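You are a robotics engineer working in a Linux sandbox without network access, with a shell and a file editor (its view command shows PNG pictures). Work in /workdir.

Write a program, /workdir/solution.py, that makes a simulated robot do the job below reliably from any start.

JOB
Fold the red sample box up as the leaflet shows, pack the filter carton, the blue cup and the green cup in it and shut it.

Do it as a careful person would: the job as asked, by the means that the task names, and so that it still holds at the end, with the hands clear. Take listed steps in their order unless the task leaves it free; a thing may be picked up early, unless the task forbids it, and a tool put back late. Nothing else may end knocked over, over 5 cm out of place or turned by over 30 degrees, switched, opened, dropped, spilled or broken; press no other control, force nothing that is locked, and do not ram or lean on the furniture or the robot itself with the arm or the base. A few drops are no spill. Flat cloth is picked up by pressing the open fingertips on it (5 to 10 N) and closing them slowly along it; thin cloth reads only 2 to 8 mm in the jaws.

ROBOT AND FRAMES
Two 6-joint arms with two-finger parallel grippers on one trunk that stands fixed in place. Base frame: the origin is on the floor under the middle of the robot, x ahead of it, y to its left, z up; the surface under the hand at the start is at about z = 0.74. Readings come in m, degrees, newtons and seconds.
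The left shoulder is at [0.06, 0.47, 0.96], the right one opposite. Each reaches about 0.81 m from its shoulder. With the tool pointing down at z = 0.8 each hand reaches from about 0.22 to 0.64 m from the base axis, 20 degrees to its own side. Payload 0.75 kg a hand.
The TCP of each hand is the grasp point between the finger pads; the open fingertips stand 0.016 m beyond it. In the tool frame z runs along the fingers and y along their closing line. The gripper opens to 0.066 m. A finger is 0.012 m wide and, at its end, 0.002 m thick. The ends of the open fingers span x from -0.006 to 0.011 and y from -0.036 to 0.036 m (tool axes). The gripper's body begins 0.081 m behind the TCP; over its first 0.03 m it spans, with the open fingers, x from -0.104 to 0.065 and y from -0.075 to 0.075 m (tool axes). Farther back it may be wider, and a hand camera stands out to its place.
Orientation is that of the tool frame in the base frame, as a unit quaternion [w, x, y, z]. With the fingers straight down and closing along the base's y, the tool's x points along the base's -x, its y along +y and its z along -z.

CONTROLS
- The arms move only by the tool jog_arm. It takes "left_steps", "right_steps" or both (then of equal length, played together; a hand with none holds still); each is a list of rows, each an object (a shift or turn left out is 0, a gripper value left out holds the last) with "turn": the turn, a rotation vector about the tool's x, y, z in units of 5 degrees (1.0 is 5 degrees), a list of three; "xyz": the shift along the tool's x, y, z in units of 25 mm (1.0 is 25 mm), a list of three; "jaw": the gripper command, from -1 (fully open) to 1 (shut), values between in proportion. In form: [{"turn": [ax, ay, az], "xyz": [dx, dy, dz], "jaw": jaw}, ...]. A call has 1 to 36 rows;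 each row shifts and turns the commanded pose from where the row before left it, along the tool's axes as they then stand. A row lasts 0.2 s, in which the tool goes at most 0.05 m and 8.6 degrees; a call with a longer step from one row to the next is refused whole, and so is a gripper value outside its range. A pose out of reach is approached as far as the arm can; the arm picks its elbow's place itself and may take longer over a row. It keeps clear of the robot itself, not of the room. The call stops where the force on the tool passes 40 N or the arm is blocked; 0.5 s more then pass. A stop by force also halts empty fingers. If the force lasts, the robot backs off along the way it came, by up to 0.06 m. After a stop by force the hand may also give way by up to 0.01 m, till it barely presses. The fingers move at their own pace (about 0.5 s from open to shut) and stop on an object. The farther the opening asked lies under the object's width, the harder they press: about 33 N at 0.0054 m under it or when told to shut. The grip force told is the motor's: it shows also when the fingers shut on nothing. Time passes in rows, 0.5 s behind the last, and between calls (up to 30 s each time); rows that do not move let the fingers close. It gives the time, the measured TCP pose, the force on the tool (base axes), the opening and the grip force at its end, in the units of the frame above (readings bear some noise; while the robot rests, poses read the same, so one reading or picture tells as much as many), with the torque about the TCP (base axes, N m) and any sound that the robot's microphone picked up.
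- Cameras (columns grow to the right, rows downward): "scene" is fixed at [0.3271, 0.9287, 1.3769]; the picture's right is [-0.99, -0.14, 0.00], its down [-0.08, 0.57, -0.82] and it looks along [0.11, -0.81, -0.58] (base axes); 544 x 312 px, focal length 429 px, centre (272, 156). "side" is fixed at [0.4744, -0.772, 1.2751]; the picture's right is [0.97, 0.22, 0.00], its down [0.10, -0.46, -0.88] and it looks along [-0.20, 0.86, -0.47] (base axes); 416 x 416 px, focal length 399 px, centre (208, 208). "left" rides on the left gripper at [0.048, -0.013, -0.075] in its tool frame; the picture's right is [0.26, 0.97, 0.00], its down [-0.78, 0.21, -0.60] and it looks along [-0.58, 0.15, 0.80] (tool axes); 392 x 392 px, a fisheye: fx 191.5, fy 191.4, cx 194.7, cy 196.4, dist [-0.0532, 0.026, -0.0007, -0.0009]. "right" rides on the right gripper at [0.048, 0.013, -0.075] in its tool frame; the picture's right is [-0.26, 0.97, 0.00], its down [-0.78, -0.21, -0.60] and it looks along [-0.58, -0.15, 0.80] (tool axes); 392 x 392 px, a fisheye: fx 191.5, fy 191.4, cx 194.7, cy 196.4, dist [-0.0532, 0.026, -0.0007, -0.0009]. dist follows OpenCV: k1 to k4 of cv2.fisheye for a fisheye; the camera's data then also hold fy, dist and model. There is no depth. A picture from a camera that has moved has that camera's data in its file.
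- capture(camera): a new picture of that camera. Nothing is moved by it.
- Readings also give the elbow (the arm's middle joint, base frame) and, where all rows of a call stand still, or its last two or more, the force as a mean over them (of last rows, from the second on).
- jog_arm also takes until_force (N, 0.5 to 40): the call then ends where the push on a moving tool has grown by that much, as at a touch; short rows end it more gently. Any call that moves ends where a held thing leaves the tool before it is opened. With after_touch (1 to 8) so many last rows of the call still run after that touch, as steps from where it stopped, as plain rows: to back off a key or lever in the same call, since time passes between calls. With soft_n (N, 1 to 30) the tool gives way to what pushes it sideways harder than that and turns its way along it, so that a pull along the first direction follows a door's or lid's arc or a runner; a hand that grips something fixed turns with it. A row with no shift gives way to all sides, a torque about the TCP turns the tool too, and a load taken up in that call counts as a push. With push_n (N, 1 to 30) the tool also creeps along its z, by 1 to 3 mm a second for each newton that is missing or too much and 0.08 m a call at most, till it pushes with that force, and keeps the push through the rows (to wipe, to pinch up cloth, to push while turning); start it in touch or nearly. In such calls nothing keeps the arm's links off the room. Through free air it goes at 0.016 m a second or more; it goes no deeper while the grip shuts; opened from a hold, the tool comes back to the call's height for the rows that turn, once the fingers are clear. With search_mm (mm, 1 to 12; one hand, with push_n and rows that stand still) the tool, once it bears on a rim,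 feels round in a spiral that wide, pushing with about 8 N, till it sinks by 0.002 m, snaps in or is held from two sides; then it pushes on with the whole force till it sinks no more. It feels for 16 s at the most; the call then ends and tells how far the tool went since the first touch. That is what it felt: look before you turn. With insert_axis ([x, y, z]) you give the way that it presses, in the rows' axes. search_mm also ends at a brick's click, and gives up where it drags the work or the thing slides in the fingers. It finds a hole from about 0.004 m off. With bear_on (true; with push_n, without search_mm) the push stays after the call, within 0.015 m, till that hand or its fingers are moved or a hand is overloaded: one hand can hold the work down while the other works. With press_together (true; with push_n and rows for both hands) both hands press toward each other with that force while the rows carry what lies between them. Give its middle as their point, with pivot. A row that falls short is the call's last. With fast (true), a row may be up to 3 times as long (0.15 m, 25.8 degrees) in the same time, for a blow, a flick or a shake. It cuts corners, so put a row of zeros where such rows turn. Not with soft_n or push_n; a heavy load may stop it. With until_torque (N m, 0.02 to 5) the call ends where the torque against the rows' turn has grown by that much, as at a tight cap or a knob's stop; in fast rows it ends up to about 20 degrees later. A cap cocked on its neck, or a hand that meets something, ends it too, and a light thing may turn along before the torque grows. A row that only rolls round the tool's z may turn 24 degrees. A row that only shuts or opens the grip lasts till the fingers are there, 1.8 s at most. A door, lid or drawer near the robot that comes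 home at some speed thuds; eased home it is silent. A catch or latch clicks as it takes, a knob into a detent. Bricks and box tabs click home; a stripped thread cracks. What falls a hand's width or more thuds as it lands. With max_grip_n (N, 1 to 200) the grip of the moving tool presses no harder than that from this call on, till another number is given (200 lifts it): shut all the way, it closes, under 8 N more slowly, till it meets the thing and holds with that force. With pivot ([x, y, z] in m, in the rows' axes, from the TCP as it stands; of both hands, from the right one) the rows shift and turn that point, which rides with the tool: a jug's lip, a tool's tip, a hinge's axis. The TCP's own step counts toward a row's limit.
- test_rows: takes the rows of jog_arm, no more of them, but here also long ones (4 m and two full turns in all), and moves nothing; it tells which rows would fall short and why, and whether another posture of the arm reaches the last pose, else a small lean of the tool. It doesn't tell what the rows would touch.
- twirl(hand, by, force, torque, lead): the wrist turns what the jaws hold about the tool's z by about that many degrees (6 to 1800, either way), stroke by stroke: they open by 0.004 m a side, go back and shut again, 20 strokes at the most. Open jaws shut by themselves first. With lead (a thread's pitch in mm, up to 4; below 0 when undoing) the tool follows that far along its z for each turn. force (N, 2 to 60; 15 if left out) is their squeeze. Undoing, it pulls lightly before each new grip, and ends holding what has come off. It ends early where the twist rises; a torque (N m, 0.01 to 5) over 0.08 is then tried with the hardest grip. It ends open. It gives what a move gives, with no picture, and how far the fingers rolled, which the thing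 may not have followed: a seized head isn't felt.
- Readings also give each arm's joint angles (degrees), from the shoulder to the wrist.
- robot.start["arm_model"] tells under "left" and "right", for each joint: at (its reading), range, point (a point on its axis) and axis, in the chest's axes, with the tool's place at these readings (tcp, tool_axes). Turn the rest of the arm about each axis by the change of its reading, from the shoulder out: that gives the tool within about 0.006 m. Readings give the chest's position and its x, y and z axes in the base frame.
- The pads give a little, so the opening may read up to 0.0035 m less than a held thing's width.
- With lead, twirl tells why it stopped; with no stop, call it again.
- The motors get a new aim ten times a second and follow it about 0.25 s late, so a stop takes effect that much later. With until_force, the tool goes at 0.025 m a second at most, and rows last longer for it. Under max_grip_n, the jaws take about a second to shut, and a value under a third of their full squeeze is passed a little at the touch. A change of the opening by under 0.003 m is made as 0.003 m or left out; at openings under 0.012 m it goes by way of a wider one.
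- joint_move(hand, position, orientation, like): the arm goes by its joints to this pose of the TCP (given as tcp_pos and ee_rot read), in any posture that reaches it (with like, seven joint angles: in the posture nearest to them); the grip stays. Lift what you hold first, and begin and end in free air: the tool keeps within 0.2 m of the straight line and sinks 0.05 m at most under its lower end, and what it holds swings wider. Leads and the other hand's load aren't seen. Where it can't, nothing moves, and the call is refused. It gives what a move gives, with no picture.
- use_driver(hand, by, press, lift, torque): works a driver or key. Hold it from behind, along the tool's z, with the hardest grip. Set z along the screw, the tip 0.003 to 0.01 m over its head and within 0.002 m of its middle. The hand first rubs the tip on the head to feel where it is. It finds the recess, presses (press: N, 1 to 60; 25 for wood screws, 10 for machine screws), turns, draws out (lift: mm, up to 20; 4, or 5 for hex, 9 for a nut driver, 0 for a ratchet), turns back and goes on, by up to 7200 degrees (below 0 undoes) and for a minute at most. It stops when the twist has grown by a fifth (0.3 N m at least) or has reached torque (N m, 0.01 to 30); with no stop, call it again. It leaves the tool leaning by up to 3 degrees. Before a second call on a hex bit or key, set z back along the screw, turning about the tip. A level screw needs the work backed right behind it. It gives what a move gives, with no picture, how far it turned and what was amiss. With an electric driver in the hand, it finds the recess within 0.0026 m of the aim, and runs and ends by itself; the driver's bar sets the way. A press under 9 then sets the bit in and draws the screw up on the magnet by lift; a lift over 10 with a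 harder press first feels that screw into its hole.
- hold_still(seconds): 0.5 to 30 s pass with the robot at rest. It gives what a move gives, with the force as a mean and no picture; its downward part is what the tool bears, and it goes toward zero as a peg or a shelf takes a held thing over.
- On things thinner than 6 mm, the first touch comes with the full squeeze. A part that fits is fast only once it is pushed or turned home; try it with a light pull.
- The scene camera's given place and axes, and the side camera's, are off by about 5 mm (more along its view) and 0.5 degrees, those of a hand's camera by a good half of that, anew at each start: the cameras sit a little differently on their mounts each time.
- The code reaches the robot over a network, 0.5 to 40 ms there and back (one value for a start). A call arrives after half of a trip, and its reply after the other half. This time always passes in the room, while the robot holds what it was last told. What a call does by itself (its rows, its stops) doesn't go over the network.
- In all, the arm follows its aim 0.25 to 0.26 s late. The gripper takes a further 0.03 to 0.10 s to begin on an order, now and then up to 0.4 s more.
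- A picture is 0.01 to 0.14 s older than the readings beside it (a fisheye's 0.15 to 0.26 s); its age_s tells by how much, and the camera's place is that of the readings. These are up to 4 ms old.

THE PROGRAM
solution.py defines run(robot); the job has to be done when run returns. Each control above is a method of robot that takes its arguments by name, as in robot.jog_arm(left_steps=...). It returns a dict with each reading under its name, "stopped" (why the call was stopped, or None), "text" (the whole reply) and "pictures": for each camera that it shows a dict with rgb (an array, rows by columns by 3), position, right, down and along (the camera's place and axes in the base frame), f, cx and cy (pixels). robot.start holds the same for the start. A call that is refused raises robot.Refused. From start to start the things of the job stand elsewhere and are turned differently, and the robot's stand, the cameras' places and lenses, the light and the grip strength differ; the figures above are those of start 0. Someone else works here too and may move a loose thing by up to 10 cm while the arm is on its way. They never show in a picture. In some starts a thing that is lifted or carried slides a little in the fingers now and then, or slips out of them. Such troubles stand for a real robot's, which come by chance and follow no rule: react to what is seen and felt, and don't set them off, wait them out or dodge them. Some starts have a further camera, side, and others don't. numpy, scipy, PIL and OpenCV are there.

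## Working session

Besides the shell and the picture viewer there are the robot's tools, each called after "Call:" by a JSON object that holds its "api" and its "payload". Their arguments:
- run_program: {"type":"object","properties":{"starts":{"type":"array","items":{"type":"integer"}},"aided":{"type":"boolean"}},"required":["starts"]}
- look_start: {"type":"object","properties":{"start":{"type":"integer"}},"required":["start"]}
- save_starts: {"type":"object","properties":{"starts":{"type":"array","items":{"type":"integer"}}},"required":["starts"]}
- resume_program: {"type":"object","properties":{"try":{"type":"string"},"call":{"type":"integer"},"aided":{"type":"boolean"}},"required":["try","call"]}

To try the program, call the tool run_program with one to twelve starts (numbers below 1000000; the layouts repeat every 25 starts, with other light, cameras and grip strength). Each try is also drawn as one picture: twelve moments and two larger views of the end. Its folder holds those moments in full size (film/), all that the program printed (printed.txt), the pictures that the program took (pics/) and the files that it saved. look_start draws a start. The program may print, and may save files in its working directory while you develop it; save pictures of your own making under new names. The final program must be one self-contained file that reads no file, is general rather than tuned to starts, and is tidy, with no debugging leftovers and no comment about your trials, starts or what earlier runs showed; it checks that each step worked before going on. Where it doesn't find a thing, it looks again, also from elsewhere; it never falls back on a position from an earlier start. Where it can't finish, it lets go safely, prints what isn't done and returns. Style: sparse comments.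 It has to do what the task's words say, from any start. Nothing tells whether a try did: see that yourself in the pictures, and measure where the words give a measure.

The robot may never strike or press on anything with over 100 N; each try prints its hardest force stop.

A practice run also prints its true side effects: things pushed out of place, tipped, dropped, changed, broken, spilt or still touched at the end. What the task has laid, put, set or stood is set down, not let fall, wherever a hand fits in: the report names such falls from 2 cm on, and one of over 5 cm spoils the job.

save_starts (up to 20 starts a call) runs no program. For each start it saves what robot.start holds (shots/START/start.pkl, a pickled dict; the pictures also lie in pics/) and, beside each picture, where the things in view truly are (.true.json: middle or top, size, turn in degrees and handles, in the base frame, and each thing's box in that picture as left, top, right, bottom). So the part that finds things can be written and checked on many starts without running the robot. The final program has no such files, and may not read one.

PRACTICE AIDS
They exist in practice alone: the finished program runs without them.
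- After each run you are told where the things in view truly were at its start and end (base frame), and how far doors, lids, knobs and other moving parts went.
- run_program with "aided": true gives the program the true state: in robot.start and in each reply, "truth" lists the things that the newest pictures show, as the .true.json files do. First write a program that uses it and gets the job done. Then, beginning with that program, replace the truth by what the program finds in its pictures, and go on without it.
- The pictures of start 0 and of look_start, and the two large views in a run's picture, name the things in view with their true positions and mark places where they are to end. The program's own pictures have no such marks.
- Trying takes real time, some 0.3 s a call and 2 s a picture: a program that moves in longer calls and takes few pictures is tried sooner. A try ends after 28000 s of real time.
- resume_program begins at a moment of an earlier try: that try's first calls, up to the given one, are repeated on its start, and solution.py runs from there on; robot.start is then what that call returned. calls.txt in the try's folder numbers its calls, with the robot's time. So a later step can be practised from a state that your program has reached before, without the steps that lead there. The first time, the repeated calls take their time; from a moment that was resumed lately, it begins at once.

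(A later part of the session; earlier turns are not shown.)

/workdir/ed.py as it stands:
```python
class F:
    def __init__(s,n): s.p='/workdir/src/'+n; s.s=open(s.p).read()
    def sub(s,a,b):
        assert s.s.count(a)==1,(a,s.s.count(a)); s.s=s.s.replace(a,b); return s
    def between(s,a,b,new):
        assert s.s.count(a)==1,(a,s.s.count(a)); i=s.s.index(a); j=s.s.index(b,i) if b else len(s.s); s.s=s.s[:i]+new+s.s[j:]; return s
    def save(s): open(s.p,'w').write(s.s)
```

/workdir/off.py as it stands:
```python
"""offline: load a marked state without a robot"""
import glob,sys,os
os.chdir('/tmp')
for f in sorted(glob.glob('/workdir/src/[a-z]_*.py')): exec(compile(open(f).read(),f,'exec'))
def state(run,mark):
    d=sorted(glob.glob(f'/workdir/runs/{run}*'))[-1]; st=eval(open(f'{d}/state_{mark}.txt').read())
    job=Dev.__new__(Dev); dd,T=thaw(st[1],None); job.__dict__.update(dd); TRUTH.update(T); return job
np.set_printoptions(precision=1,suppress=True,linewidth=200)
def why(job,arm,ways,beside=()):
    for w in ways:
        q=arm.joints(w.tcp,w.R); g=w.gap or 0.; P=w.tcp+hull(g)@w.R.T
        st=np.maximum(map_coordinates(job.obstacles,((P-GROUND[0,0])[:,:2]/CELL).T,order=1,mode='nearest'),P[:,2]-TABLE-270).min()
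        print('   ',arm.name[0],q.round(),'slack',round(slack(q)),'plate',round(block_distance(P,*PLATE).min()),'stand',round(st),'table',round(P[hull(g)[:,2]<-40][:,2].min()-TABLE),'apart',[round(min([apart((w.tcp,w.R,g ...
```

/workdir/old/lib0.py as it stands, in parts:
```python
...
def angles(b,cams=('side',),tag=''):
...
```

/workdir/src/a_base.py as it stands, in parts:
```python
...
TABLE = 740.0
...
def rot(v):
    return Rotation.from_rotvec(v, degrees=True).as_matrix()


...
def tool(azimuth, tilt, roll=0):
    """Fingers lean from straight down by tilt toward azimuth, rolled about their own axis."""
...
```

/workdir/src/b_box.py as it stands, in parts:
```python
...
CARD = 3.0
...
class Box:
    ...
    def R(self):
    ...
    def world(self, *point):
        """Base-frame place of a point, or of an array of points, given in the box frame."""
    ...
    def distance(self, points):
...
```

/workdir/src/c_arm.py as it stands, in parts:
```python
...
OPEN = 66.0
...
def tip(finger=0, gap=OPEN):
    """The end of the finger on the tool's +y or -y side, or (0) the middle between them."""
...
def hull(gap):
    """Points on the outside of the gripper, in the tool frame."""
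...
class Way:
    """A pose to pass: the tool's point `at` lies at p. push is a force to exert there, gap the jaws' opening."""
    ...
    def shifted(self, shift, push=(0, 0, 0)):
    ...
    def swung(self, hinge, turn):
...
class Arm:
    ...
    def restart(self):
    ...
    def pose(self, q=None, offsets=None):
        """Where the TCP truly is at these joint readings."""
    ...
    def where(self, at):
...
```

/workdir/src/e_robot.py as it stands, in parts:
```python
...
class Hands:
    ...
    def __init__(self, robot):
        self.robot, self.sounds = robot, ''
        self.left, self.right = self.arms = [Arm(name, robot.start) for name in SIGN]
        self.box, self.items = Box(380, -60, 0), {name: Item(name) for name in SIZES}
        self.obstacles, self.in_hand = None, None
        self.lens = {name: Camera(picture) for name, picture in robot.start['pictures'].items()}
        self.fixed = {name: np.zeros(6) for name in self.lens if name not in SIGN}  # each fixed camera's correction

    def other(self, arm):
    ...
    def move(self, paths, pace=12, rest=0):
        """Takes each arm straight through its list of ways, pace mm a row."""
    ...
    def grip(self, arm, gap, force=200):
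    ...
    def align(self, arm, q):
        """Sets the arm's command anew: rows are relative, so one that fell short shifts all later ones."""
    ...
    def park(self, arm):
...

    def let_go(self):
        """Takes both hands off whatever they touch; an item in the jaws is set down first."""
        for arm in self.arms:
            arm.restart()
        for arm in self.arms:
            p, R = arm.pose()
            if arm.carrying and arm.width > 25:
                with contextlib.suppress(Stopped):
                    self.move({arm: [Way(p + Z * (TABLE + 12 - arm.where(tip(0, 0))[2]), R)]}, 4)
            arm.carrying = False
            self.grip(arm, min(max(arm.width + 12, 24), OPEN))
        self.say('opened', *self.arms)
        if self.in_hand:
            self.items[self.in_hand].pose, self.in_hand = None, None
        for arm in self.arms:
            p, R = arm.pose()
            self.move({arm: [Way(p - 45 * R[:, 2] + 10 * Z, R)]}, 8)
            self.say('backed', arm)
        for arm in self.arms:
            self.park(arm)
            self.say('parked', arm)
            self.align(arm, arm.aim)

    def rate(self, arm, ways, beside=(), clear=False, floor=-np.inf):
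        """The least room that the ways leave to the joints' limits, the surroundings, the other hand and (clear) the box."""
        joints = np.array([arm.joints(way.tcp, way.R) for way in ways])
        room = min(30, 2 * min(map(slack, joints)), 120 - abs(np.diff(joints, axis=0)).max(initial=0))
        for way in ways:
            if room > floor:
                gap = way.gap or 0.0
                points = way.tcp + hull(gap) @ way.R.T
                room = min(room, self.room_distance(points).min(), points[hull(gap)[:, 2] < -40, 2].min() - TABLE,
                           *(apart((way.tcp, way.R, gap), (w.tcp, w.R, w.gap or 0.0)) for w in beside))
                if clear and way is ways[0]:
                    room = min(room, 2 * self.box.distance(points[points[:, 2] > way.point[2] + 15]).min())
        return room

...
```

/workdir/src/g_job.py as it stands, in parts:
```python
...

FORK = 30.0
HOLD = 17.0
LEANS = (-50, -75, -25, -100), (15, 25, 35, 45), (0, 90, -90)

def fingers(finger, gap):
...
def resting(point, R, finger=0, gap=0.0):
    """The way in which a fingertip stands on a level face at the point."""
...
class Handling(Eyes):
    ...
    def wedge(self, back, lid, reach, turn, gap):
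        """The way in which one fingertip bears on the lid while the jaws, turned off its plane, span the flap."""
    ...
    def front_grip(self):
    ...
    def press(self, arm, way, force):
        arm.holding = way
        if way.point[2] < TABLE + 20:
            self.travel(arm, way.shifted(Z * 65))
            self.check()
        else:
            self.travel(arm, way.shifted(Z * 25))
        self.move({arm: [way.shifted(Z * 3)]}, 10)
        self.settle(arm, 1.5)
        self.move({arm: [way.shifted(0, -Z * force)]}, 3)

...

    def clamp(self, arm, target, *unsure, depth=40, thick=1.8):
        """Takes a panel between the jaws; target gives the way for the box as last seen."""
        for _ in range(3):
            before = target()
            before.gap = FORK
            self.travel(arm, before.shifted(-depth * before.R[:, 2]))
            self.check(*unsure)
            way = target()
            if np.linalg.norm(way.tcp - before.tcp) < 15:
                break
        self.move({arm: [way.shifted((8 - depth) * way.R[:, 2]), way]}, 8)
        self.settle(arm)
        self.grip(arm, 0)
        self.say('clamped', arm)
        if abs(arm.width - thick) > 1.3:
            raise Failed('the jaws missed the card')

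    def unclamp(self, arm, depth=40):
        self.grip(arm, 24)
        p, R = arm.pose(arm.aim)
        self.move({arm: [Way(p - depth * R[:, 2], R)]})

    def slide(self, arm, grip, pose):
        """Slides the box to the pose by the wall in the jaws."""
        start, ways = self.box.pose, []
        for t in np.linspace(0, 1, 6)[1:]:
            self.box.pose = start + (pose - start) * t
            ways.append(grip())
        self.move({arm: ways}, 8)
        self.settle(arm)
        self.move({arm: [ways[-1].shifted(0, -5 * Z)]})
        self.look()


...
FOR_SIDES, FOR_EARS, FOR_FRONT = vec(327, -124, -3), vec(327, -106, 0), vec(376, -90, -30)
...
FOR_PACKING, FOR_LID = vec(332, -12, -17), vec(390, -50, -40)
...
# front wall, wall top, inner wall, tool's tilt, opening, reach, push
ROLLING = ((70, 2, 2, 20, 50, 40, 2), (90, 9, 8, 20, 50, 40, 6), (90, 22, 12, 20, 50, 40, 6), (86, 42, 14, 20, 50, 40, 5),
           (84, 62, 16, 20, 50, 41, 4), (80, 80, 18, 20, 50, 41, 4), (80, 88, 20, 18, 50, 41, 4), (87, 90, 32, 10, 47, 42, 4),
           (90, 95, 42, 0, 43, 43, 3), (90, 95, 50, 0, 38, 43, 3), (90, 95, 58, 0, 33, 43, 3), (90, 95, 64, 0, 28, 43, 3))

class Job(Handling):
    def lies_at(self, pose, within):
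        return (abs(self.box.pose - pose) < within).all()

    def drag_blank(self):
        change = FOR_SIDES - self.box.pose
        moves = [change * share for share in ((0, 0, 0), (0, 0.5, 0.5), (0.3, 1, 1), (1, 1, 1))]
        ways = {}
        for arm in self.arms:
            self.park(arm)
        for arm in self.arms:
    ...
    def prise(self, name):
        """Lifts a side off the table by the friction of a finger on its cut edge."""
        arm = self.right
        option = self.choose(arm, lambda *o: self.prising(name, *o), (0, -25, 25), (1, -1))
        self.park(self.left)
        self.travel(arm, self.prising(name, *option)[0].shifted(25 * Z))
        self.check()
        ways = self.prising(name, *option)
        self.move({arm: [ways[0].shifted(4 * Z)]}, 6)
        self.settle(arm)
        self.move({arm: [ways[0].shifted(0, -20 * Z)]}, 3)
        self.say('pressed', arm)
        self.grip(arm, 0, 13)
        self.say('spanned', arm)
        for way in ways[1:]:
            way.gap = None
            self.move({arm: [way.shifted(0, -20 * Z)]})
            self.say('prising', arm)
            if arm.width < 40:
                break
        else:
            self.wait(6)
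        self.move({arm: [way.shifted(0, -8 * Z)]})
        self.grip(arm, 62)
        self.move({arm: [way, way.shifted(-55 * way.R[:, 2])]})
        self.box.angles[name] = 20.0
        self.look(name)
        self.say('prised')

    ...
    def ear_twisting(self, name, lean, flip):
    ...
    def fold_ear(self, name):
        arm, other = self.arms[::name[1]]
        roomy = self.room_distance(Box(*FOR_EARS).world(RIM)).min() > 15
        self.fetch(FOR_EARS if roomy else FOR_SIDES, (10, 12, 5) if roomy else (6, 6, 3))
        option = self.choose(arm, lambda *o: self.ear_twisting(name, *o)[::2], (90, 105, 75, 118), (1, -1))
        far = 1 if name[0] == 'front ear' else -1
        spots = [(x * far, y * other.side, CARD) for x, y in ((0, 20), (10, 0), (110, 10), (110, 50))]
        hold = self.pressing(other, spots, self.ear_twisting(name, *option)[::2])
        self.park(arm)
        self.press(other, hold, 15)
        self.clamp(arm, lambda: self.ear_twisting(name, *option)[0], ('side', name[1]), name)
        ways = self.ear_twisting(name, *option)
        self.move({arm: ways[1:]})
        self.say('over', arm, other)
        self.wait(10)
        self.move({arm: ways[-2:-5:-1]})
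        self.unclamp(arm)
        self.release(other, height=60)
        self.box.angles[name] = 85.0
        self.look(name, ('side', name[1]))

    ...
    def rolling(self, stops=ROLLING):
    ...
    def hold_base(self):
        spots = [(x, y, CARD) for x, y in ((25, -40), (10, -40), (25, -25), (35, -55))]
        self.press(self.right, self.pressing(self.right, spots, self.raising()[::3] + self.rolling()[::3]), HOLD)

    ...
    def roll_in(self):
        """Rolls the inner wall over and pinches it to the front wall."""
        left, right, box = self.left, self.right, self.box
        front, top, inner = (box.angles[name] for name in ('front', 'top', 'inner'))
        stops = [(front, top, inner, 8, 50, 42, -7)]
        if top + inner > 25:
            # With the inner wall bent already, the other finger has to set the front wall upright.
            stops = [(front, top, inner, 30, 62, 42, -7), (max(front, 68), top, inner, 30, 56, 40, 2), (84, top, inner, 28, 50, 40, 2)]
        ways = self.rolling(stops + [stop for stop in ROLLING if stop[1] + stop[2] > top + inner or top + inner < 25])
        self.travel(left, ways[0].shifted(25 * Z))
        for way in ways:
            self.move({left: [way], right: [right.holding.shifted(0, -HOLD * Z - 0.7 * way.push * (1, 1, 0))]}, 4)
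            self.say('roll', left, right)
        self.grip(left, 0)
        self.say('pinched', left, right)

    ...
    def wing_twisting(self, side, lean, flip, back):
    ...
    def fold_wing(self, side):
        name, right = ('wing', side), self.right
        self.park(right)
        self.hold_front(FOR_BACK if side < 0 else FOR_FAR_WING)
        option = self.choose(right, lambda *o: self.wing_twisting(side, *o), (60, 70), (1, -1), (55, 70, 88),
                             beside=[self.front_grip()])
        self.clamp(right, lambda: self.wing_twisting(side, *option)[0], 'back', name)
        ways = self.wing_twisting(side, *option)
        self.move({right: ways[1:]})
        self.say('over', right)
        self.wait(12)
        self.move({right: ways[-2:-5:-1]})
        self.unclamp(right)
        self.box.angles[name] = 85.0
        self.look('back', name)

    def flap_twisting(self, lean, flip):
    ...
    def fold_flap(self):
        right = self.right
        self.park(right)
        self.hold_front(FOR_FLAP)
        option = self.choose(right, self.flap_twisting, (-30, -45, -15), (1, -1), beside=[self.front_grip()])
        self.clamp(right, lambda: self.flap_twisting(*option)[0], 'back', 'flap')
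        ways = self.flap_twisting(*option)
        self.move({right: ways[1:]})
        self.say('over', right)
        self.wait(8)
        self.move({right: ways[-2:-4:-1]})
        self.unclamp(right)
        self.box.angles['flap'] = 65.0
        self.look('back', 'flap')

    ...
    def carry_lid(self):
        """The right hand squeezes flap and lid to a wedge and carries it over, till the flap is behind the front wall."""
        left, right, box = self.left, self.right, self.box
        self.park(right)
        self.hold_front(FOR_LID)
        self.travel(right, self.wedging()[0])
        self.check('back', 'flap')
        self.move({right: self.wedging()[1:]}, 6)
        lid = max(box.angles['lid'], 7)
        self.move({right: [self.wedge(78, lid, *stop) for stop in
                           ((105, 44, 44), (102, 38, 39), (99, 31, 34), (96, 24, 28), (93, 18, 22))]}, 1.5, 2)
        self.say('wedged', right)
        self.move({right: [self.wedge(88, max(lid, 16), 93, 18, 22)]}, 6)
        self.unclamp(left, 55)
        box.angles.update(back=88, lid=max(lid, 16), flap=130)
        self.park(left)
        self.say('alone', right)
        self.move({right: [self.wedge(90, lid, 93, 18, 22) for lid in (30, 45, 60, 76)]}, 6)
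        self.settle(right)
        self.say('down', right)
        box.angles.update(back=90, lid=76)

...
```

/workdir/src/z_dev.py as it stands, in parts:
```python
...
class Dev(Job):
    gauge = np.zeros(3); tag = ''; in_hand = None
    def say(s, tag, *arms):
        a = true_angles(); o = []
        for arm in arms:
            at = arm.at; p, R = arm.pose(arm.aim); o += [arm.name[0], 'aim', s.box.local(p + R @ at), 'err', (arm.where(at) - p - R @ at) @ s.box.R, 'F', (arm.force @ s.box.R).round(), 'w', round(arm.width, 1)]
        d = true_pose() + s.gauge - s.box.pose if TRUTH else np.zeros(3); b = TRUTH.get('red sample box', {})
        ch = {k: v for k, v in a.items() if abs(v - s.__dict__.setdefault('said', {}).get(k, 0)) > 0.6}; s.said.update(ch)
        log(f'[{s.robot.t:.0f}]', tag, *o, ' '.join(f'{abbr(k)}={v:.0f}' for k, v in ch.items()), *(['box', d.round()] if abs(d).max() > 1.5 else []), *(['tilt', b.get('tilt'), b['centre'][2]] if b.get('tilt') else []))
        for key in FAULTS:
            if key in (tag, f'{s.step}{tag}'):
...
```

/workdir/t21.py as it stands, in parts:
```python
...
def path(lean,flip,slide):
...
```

```bash
cd /workdir; cat > /tmp/a.py <<'E'
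import sys; sys.path.insert(0,'/workdir')
from off import *
for mark,name in ((8,('back ear',-1)),(9,('front ear',-1))):
  j=state('081_start33',mark); arm,other=j.right,j.left; print(name,j.box.pose)
  for lean in (90,75,105):
    ways=j.ear_twisting(name,lean,1)[::2]; res=[]
    for x,y in itertools.product((-110,-85,-30,0,30,90,130,170),(0,20,50,75)):
        if abs(x)<70 and y>50: continue
        best=(-99,)
        for az,tl,ro in itertools.product((-25,-50,-75,-100,-125),(15,25,35,45),(0,90,-90)):
            w=resting(j.box.world(x,y,CARD),tool(az,tl,ro)); r=j.rate(other,[w],ways,True,best[0])
            if r>best[0]: best=(round(r),x,y,az,tl,ro)
        res.append(best)
    print(lean,round(j.rate(arm,ways)),sorted(res)[::-1][:6])
j=state('081_start34',21); j.box.pose=FOR_LID.copy()
g=j.front_grip(); g.gap=24.; W=[j.wedge(88,16,93,18,22)]
for t in (0,10,20):
  why(j,j.left,[(lambda w:w.swung(w.point,j.box.R@Y*-t*d/48))(g.shifted(-d*g.R[:,2])) for d in (24,48)],W)
E
python3 /tmp/a.py
```

```text
('back ear', -1) [ 329.9 -104.1   -0.2]
90 30 [(15, 170, 75, -50, 35, -90), (10, 130, 75, -75, 45, -90), (10, 90, 75, -100, 45, -90), (7, 170, 50, -75, 45, 90), (1, -30, 50, -50, 15, -90), (0, 130, 50, -75, 45, -90)]
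75 30 [(5, 170, 75, -75, 45, -90), (-1, -85, 75, -100, 45, -90), (-2, -110, 75, -100, 15, 90), (-3, -30, 20, -50, 45, -90), (-3, -85, 50, -100, 45, -90), (-5, 170, 50, -75, 45, -90)]
105 30 [(21, 130, 75, -75, 35, 90), (18, 90, 75, -100, 45, 0), (15, 170, 75, -50, 35, 90), (15, 0, 50, -50, 15, -90), (14, 130, 50, -75, 35, 90), (12, -30, 50, -100, 15, -90)]
('front ear', -1) [ 328.  -104.1   -2.7]
90 -207 [(20, 130, 75, -75, 45, 0), (17, 30, 50, -75, 15, -90), (16, 90, 75, -100, 45, 0), (12, 170, 75, -50, 35, -90), (12, 130, 50, -75, 35, 90), (10, 90, 50, -100, 45, 0)]
75 -217 [(20, 130, 75, -75, 45, 0), (16, 90, 75, -100, 45, 0), (12, 170, 75, -50, 35, -90), (12, 130, 50, -75, 35, 90), (10, 90, 50, -100, 45, 0), (8, 130, 20, -75, 45, 90)]
105 -170 [(20, 130, 75, -75, 45, 0), (19, 30, 20, -75, 25, 90), (18, 30, 50, -75, 15, 90), (18, 0, 50, -100, 15, -90), (16, 90, 75, -100, 45, 0), (12, 170, 75, -50, 35, -90)]
    l [-55.  50.  63.   0.  67.  73.] slack 14 plate 103 stand 295 table 100 apart [26]
    l [-55.  48.  62.   0.  70.  73.] slack 16 plate 115 stand 295 table 124 apart [4]
    l [-56.  46.  70.   2.  58.  72.] slack 18 plate 96 stand 301 table 96 apart [28]
    l [-56.  40.  76.   4.  53.  70.] slack 24 plate 101 stand 307 table 117 apart [24]
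    l [-56.  43.  77.   4.  50.  70.] slack 21 plate 88 stand 307 table 93 apart [29]
    l [-57.  35.  88.  10.  37.  64.] slack 23 plate 86 stand 320 table 108 apart [32]
```

```bash
cd /workdir; python3 - <<'E'
from ed import F
g=F('g_job.py')
g.between("ROLLING = (","\n\nclass Job",'''ROLLING = ((70, 2, 2, 20, 60, 40, 2), (90, 9, 8, 20, 60, 40, 6), (90, 22, 12, 26, 60, 40, 6), (86, 42, 14, 33, 60, 39, 5),
           (84, 62, 16, 33, 60, 39, 4), (80, 80, 18, 33, 60, 39, 4), (80, 88, 20, 28, 60, 40, 4), (84, 89, 26, 19, 54, 41, 4),
           (87, 90, 32, 10, 48, 42, 4), (90, 95, 42, 0, 43, 43, 3), (90, 95, 50, 0, 38, 43, 3), (90, 95, 58, 0, 33, 43, 3),
           (90, 95, 64, 0, 28, 43, 3))
''')
g.sub("stops = [(front, top, inner, 8, 50, 42, -7)]","stops = [(front, top, inner, 8, 60, 42, -7)]")
g.sub("stops = [(front, top, inner, 30, 62, 42, -7), (max(front, 68), top, inner, 30, 56, 40, 2), (84, top, inner, 28, 50, 40, 2)]",
      "stops = [(front, top, inner, 30, 62, 42, -7), (max(front, 68), top, inner, 30, 58, 40, 2), (84, top, inner, 30, 56, 40, 2)]")
g.sub('''            self.move({left: [way], right: [right.holding.shifted(0, -HOLD * Z - 0.7 * way.push * (1, 1, 0))]}, 4)
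''','''            hold = HOLD if way.gap > 50 else 11
            self.move({left: [way], right: [right.holding.shifted(0, -hold * Z - 0.7 * way.push * (1, 1, 0))]}, 4)
''')
g.sub("def clamp(self, arm, target, *unsure, depth=40, thick=1.8):","def clamp(self, arm, target, *unsure, depth=40, thick=1.8, gap=30.0):")
g.sub("before.gap = FORK","before.gap = gap").sub("FORK = 30.0\n","")
g.sub("self.wing_twisting(side, *option)[0], 'back', name)","self.wing_twisting(side, *option)[0], 'back', name, gap=54.0)")
g.sub("self.flap_twisting(*option)[0], 'back', 'flap')","self.flap_twisting(*option)[0], 'back', 'flap', gap=54.0)")
g.sub('''    def unclamp(self, arm, depth=40):
        self.grip(arm, 24)
        p, R = arm.pose(arm.aim)
        self.move({arm: [Way(p - depth * R[:, 2], R)]})
''','''    def unclamp(self, arm, depth=40, lean=0):
        self.grip(arm, 24)
        p, R = arm.pose(arm.aim)
        self.move({arm: [Way(p - depth * R[:, 2], rot(self.box.R @ Y * lean) @ R)]})
''')
g.sub('''        self.unclamp(left, 55)
        box.angles.update(back=88''','''        self.unclamp(left, 50, -14)
        box.angles.update(back=88''')
g.sub("(90, 105, 75, 118), (1, -1))","(105, 90, 75, 118), (1, -1))")
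g.sub("spots = [(x * far, y * other.side, CARD) for x, y in ((0, 20), (10, 0), (110, 10), (110, 50))]",
      "spots = [(x, y * other.side, CARD) for x, y in ((0, 20), (0, 50), (110 * far, 10), (130, 75))]")
g.sub("self.grip(arm, 0, 13)","self.grip(arm, 0, 17)")
g.sub("self.move({arm: [ways[0].shifted(0, -20 * Z)]}, 3)","self.move({arm: [ways[0].shifted(0, -19 * Z)]}, 3)")
g.sub('''        for way in ways[1:]:
            way.gap = None
            self.move({arm: [way.shifted(0, -20 * Z)]})
''','''        for way, force in zip(ways[1:], (19, 19, 19, 19, 19, 18, 16, 16)):
            way.gap = None
            self.move({arm: [way.shifted(0, -force * Z)]})
''')
g.sub('''        arm.holding = way
''','''        arm.holding, self.holder = way, arm
''')
g.sub('''        start, ways = self.box.pose, []
''','''        start, ways, self.holder = self.box.pose, [], arm
''')
g.save()
e=F('e_robot.py')
e.sub("self.obstacles, self.in_hand = None, None","self.obstacles, self.in_hand, self.holder = None, None, self.left")
e.between('''    def let_go(self):''','''    def rate(''','''    def let_go(self):
        """Takes the hands off whatever they touch, the one that holds the box last; an item in the jaws is set down."""
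        for arm in self.arms:
            arm.restart()
        for arm in (self.other(self.holder), self.holder):
            p, R = arm.pose()
            if arm.carrying and arm.width > 25:
                with contextlib.suppress(Stopped):
                    self.move({arm: [Way(p + Z * (TABLE + 12 - arm.where(tip(0, 0))[2]), R)]}, 4)
            if arm.carrying:
                self.items[self.in_hand].pose, self.in_hand, arm.carrying = None, None, False
            self.grip(arm, min(max(arm.width + 12, 24), OPEN))
            p, R = arm.pose()
            self.move({arm: [Way(p - 45 * R[:, 2] + 10 * Z, R)]}, 8)
            self.say('backed', arm)
            self.park(arm)
            self.align(arm, arm.aim)
            self.say('parked', arm)

''').save()
F('z_dev.py').sub("tag = ''; in_hand = None","tag = ''; in_hand = None\n    holder = property(lambda s: s.__dict__.get('_h', s.left), lambda s, v: s.__dict__.__setitem__('_h', v))").save()
E
grep -n "in_hand" src/[a-g]*.py | cut -c1-150
cat > /tmp/a.py <<'E'
import sys; sys.path.insert(0,'/workdir')
from off import *
j=state('081_start38',10); j.box.pose=FOR_FRONT.copy()
W=j.rolling([(48,1,1,8,60,42,-7),*ROLLING])
for w,s in zip(W,[(48,1,1),*ROLLING]):
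    j.box.angles.update(front=s[0],top=s[1],inner=s[2]); P=w.tcp+fingers(1,w.gap)@w.R.T
    print(s[:3],'back finger',j.box.distance(P).min().round(1),end=' '); why(j,j.left,[w])
j=state('081_start34',21); j.box.pose=FOR_LID.copy()
g=j.front_grip(); p,R=g.tcp,g.R; j.box.angles.update(back=88,lid=16,flap=130)
for t in (0,.3,.6,1):
    w=Way(p-50*t*R[:,2],rot(j.box.R@Y*-14*t)@R,gap=24.); print(j.box.distance(w.tcp+hull(24.)@w.R.T).min().round(1),end=''); why(j,j.left,[w],[j.wedge(88,16,93,18,22)])
E
python3 /tmp/a.py
```

```text
src/e_robot.py:22:        self.obstacles, self.in_hand, self.holder = None, None, self.left
src/e_robot.py:104:            if name != self.in_hand:
src/e_robot.py:169:                self.items[self.in_hand].pose, self.in_hand, arm.carrying = None, None, False
src/e_robot.py:241:            item.locate(cameras, self.in_hand == name)
src/g_job.py:521:            self.in_hand = name
src/g_job.py:523:            self.in_hand = None
src/g_job.py:539:        arm.carrying, self.in_hand, start.gap = True, name, None
src/g_job.py:555:        arm.carrying, self.in_hand, item.pose = False, None, None
(48, 1, 1) back finger 72.0     l [ -67.   30.   95.    4.   49. -131.] slack 34 plate 4 stand 402 table 111 apart [99]
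(70, 2, 2) back finger 64.2     l [ -67.   29.   95.   16.   42. -140.] slack 28 plate 31 stand 387 table 117 apart [99]
(90, 9, 8) back finger 47.9     l [ -64.   35.   84.   13.   47. -133.] slack 29 plate 56 stand 356 table 122 apart [99]
(90, 22, 12) back finger 30.5     l [ -64.   36.   87.   21.   40. -141.] slack 26 plate 53 stand 354 table 106 apart [99]
(86, 42, 14) back finger 16.4     l [ -65.   37.   91.   36.   32. -155.] slack 13 plate 44 stand 357 table 84 apart [99]
(84, 62, 16) back finger 9.8     l [ -65.   39.   89.   37.   31. -156.] slack 12 plate 48 stand 352 table 71 apart [99]
(80, 80, 18) back finger 9.8     l [ -65.   40.   89.   39.   30. -158.] slack 10 plate 47 stand 352 table 59 apart [99]
(80, 88, 20) back finger 11.8     l [ -63.   42.   85.   27.   34. -146.] slack 20 plate 51 stand 346 table 60 apart [99]
(84, 89, 26) back finger 8.0     l [ -61.   45.   75.   12.   45. -131.] slack 19 plate 65 stand 332 table 70 apart [99]
(87, 90, 32) back finger 4.4     l [ -59.   51.   64.    3.   58. -122.] slack 13 plate 82 stand 319 table 78 apart [99]
(90, 95, 42) back finger 5.4     l [ -57.   59.   49.   -3.   74. -118.] slack 5 plate 93 stand 308 table 79 apart [99]
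(90, 95, 50) back finger 4.8     l [ -58.   59.   50.   -3.   73. -118.] slack 5 plate 91 stand 309 table 75 apart [99]
(90, 95, 58) back finger 4.8     l [ -58.   58.   51.   -3.   72. -118.] slack 6 plate 89 stand 311 table 72 apart [99]
(90, 95, 64) back finger 3.8     l [ -58.   58.   52.   -3.   71. -118.] slack 6 plate 88 stand 312 table 70 apart [99]
3.9    l [-55.  52.  63.   0.  64.  73.] slack 12 plate 95 stand 295 table 76 apart [25]
5.4    l [-56.  48.  69.   1.  59.  72.] slack 16 plate 94 stand 299 table 88 apart [27]
3.6    l [-56.  44.  74.   3.  54.  71.] slack 20 plate 95 stand 303 table 100 apart [27]
12.3    l [-57.  39.  80.   5.  48.  69.] slack 25 plate 99 stand 309 table 116 apart [27]
```

```bash
cd /workdir; python3 - <<'E'
from ed import F
g=F('g_job.py')
g.sub("stops = [(front, top, inner, 8, 60, 42, -7)]","stops = [(front, top, inner, 8, 50, 42, -7)]").sub("((70, 2, 2, 20, 60, 40, 2)","((70, 2, 2, 20, 54, 40, 2)")
g.sub('''            hold = HOLD if way.gap > 50 else 11
''','''            hold = 8 + 1.5 * np.linalg.norm(way.push)
''').sub("self.rolling()[::3]), HOLD)","self.rolling()[::3]), 17)").sub("HOLD = 17.0\n","")
g.save()
E
./go 10
```

```text
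(no output)
```

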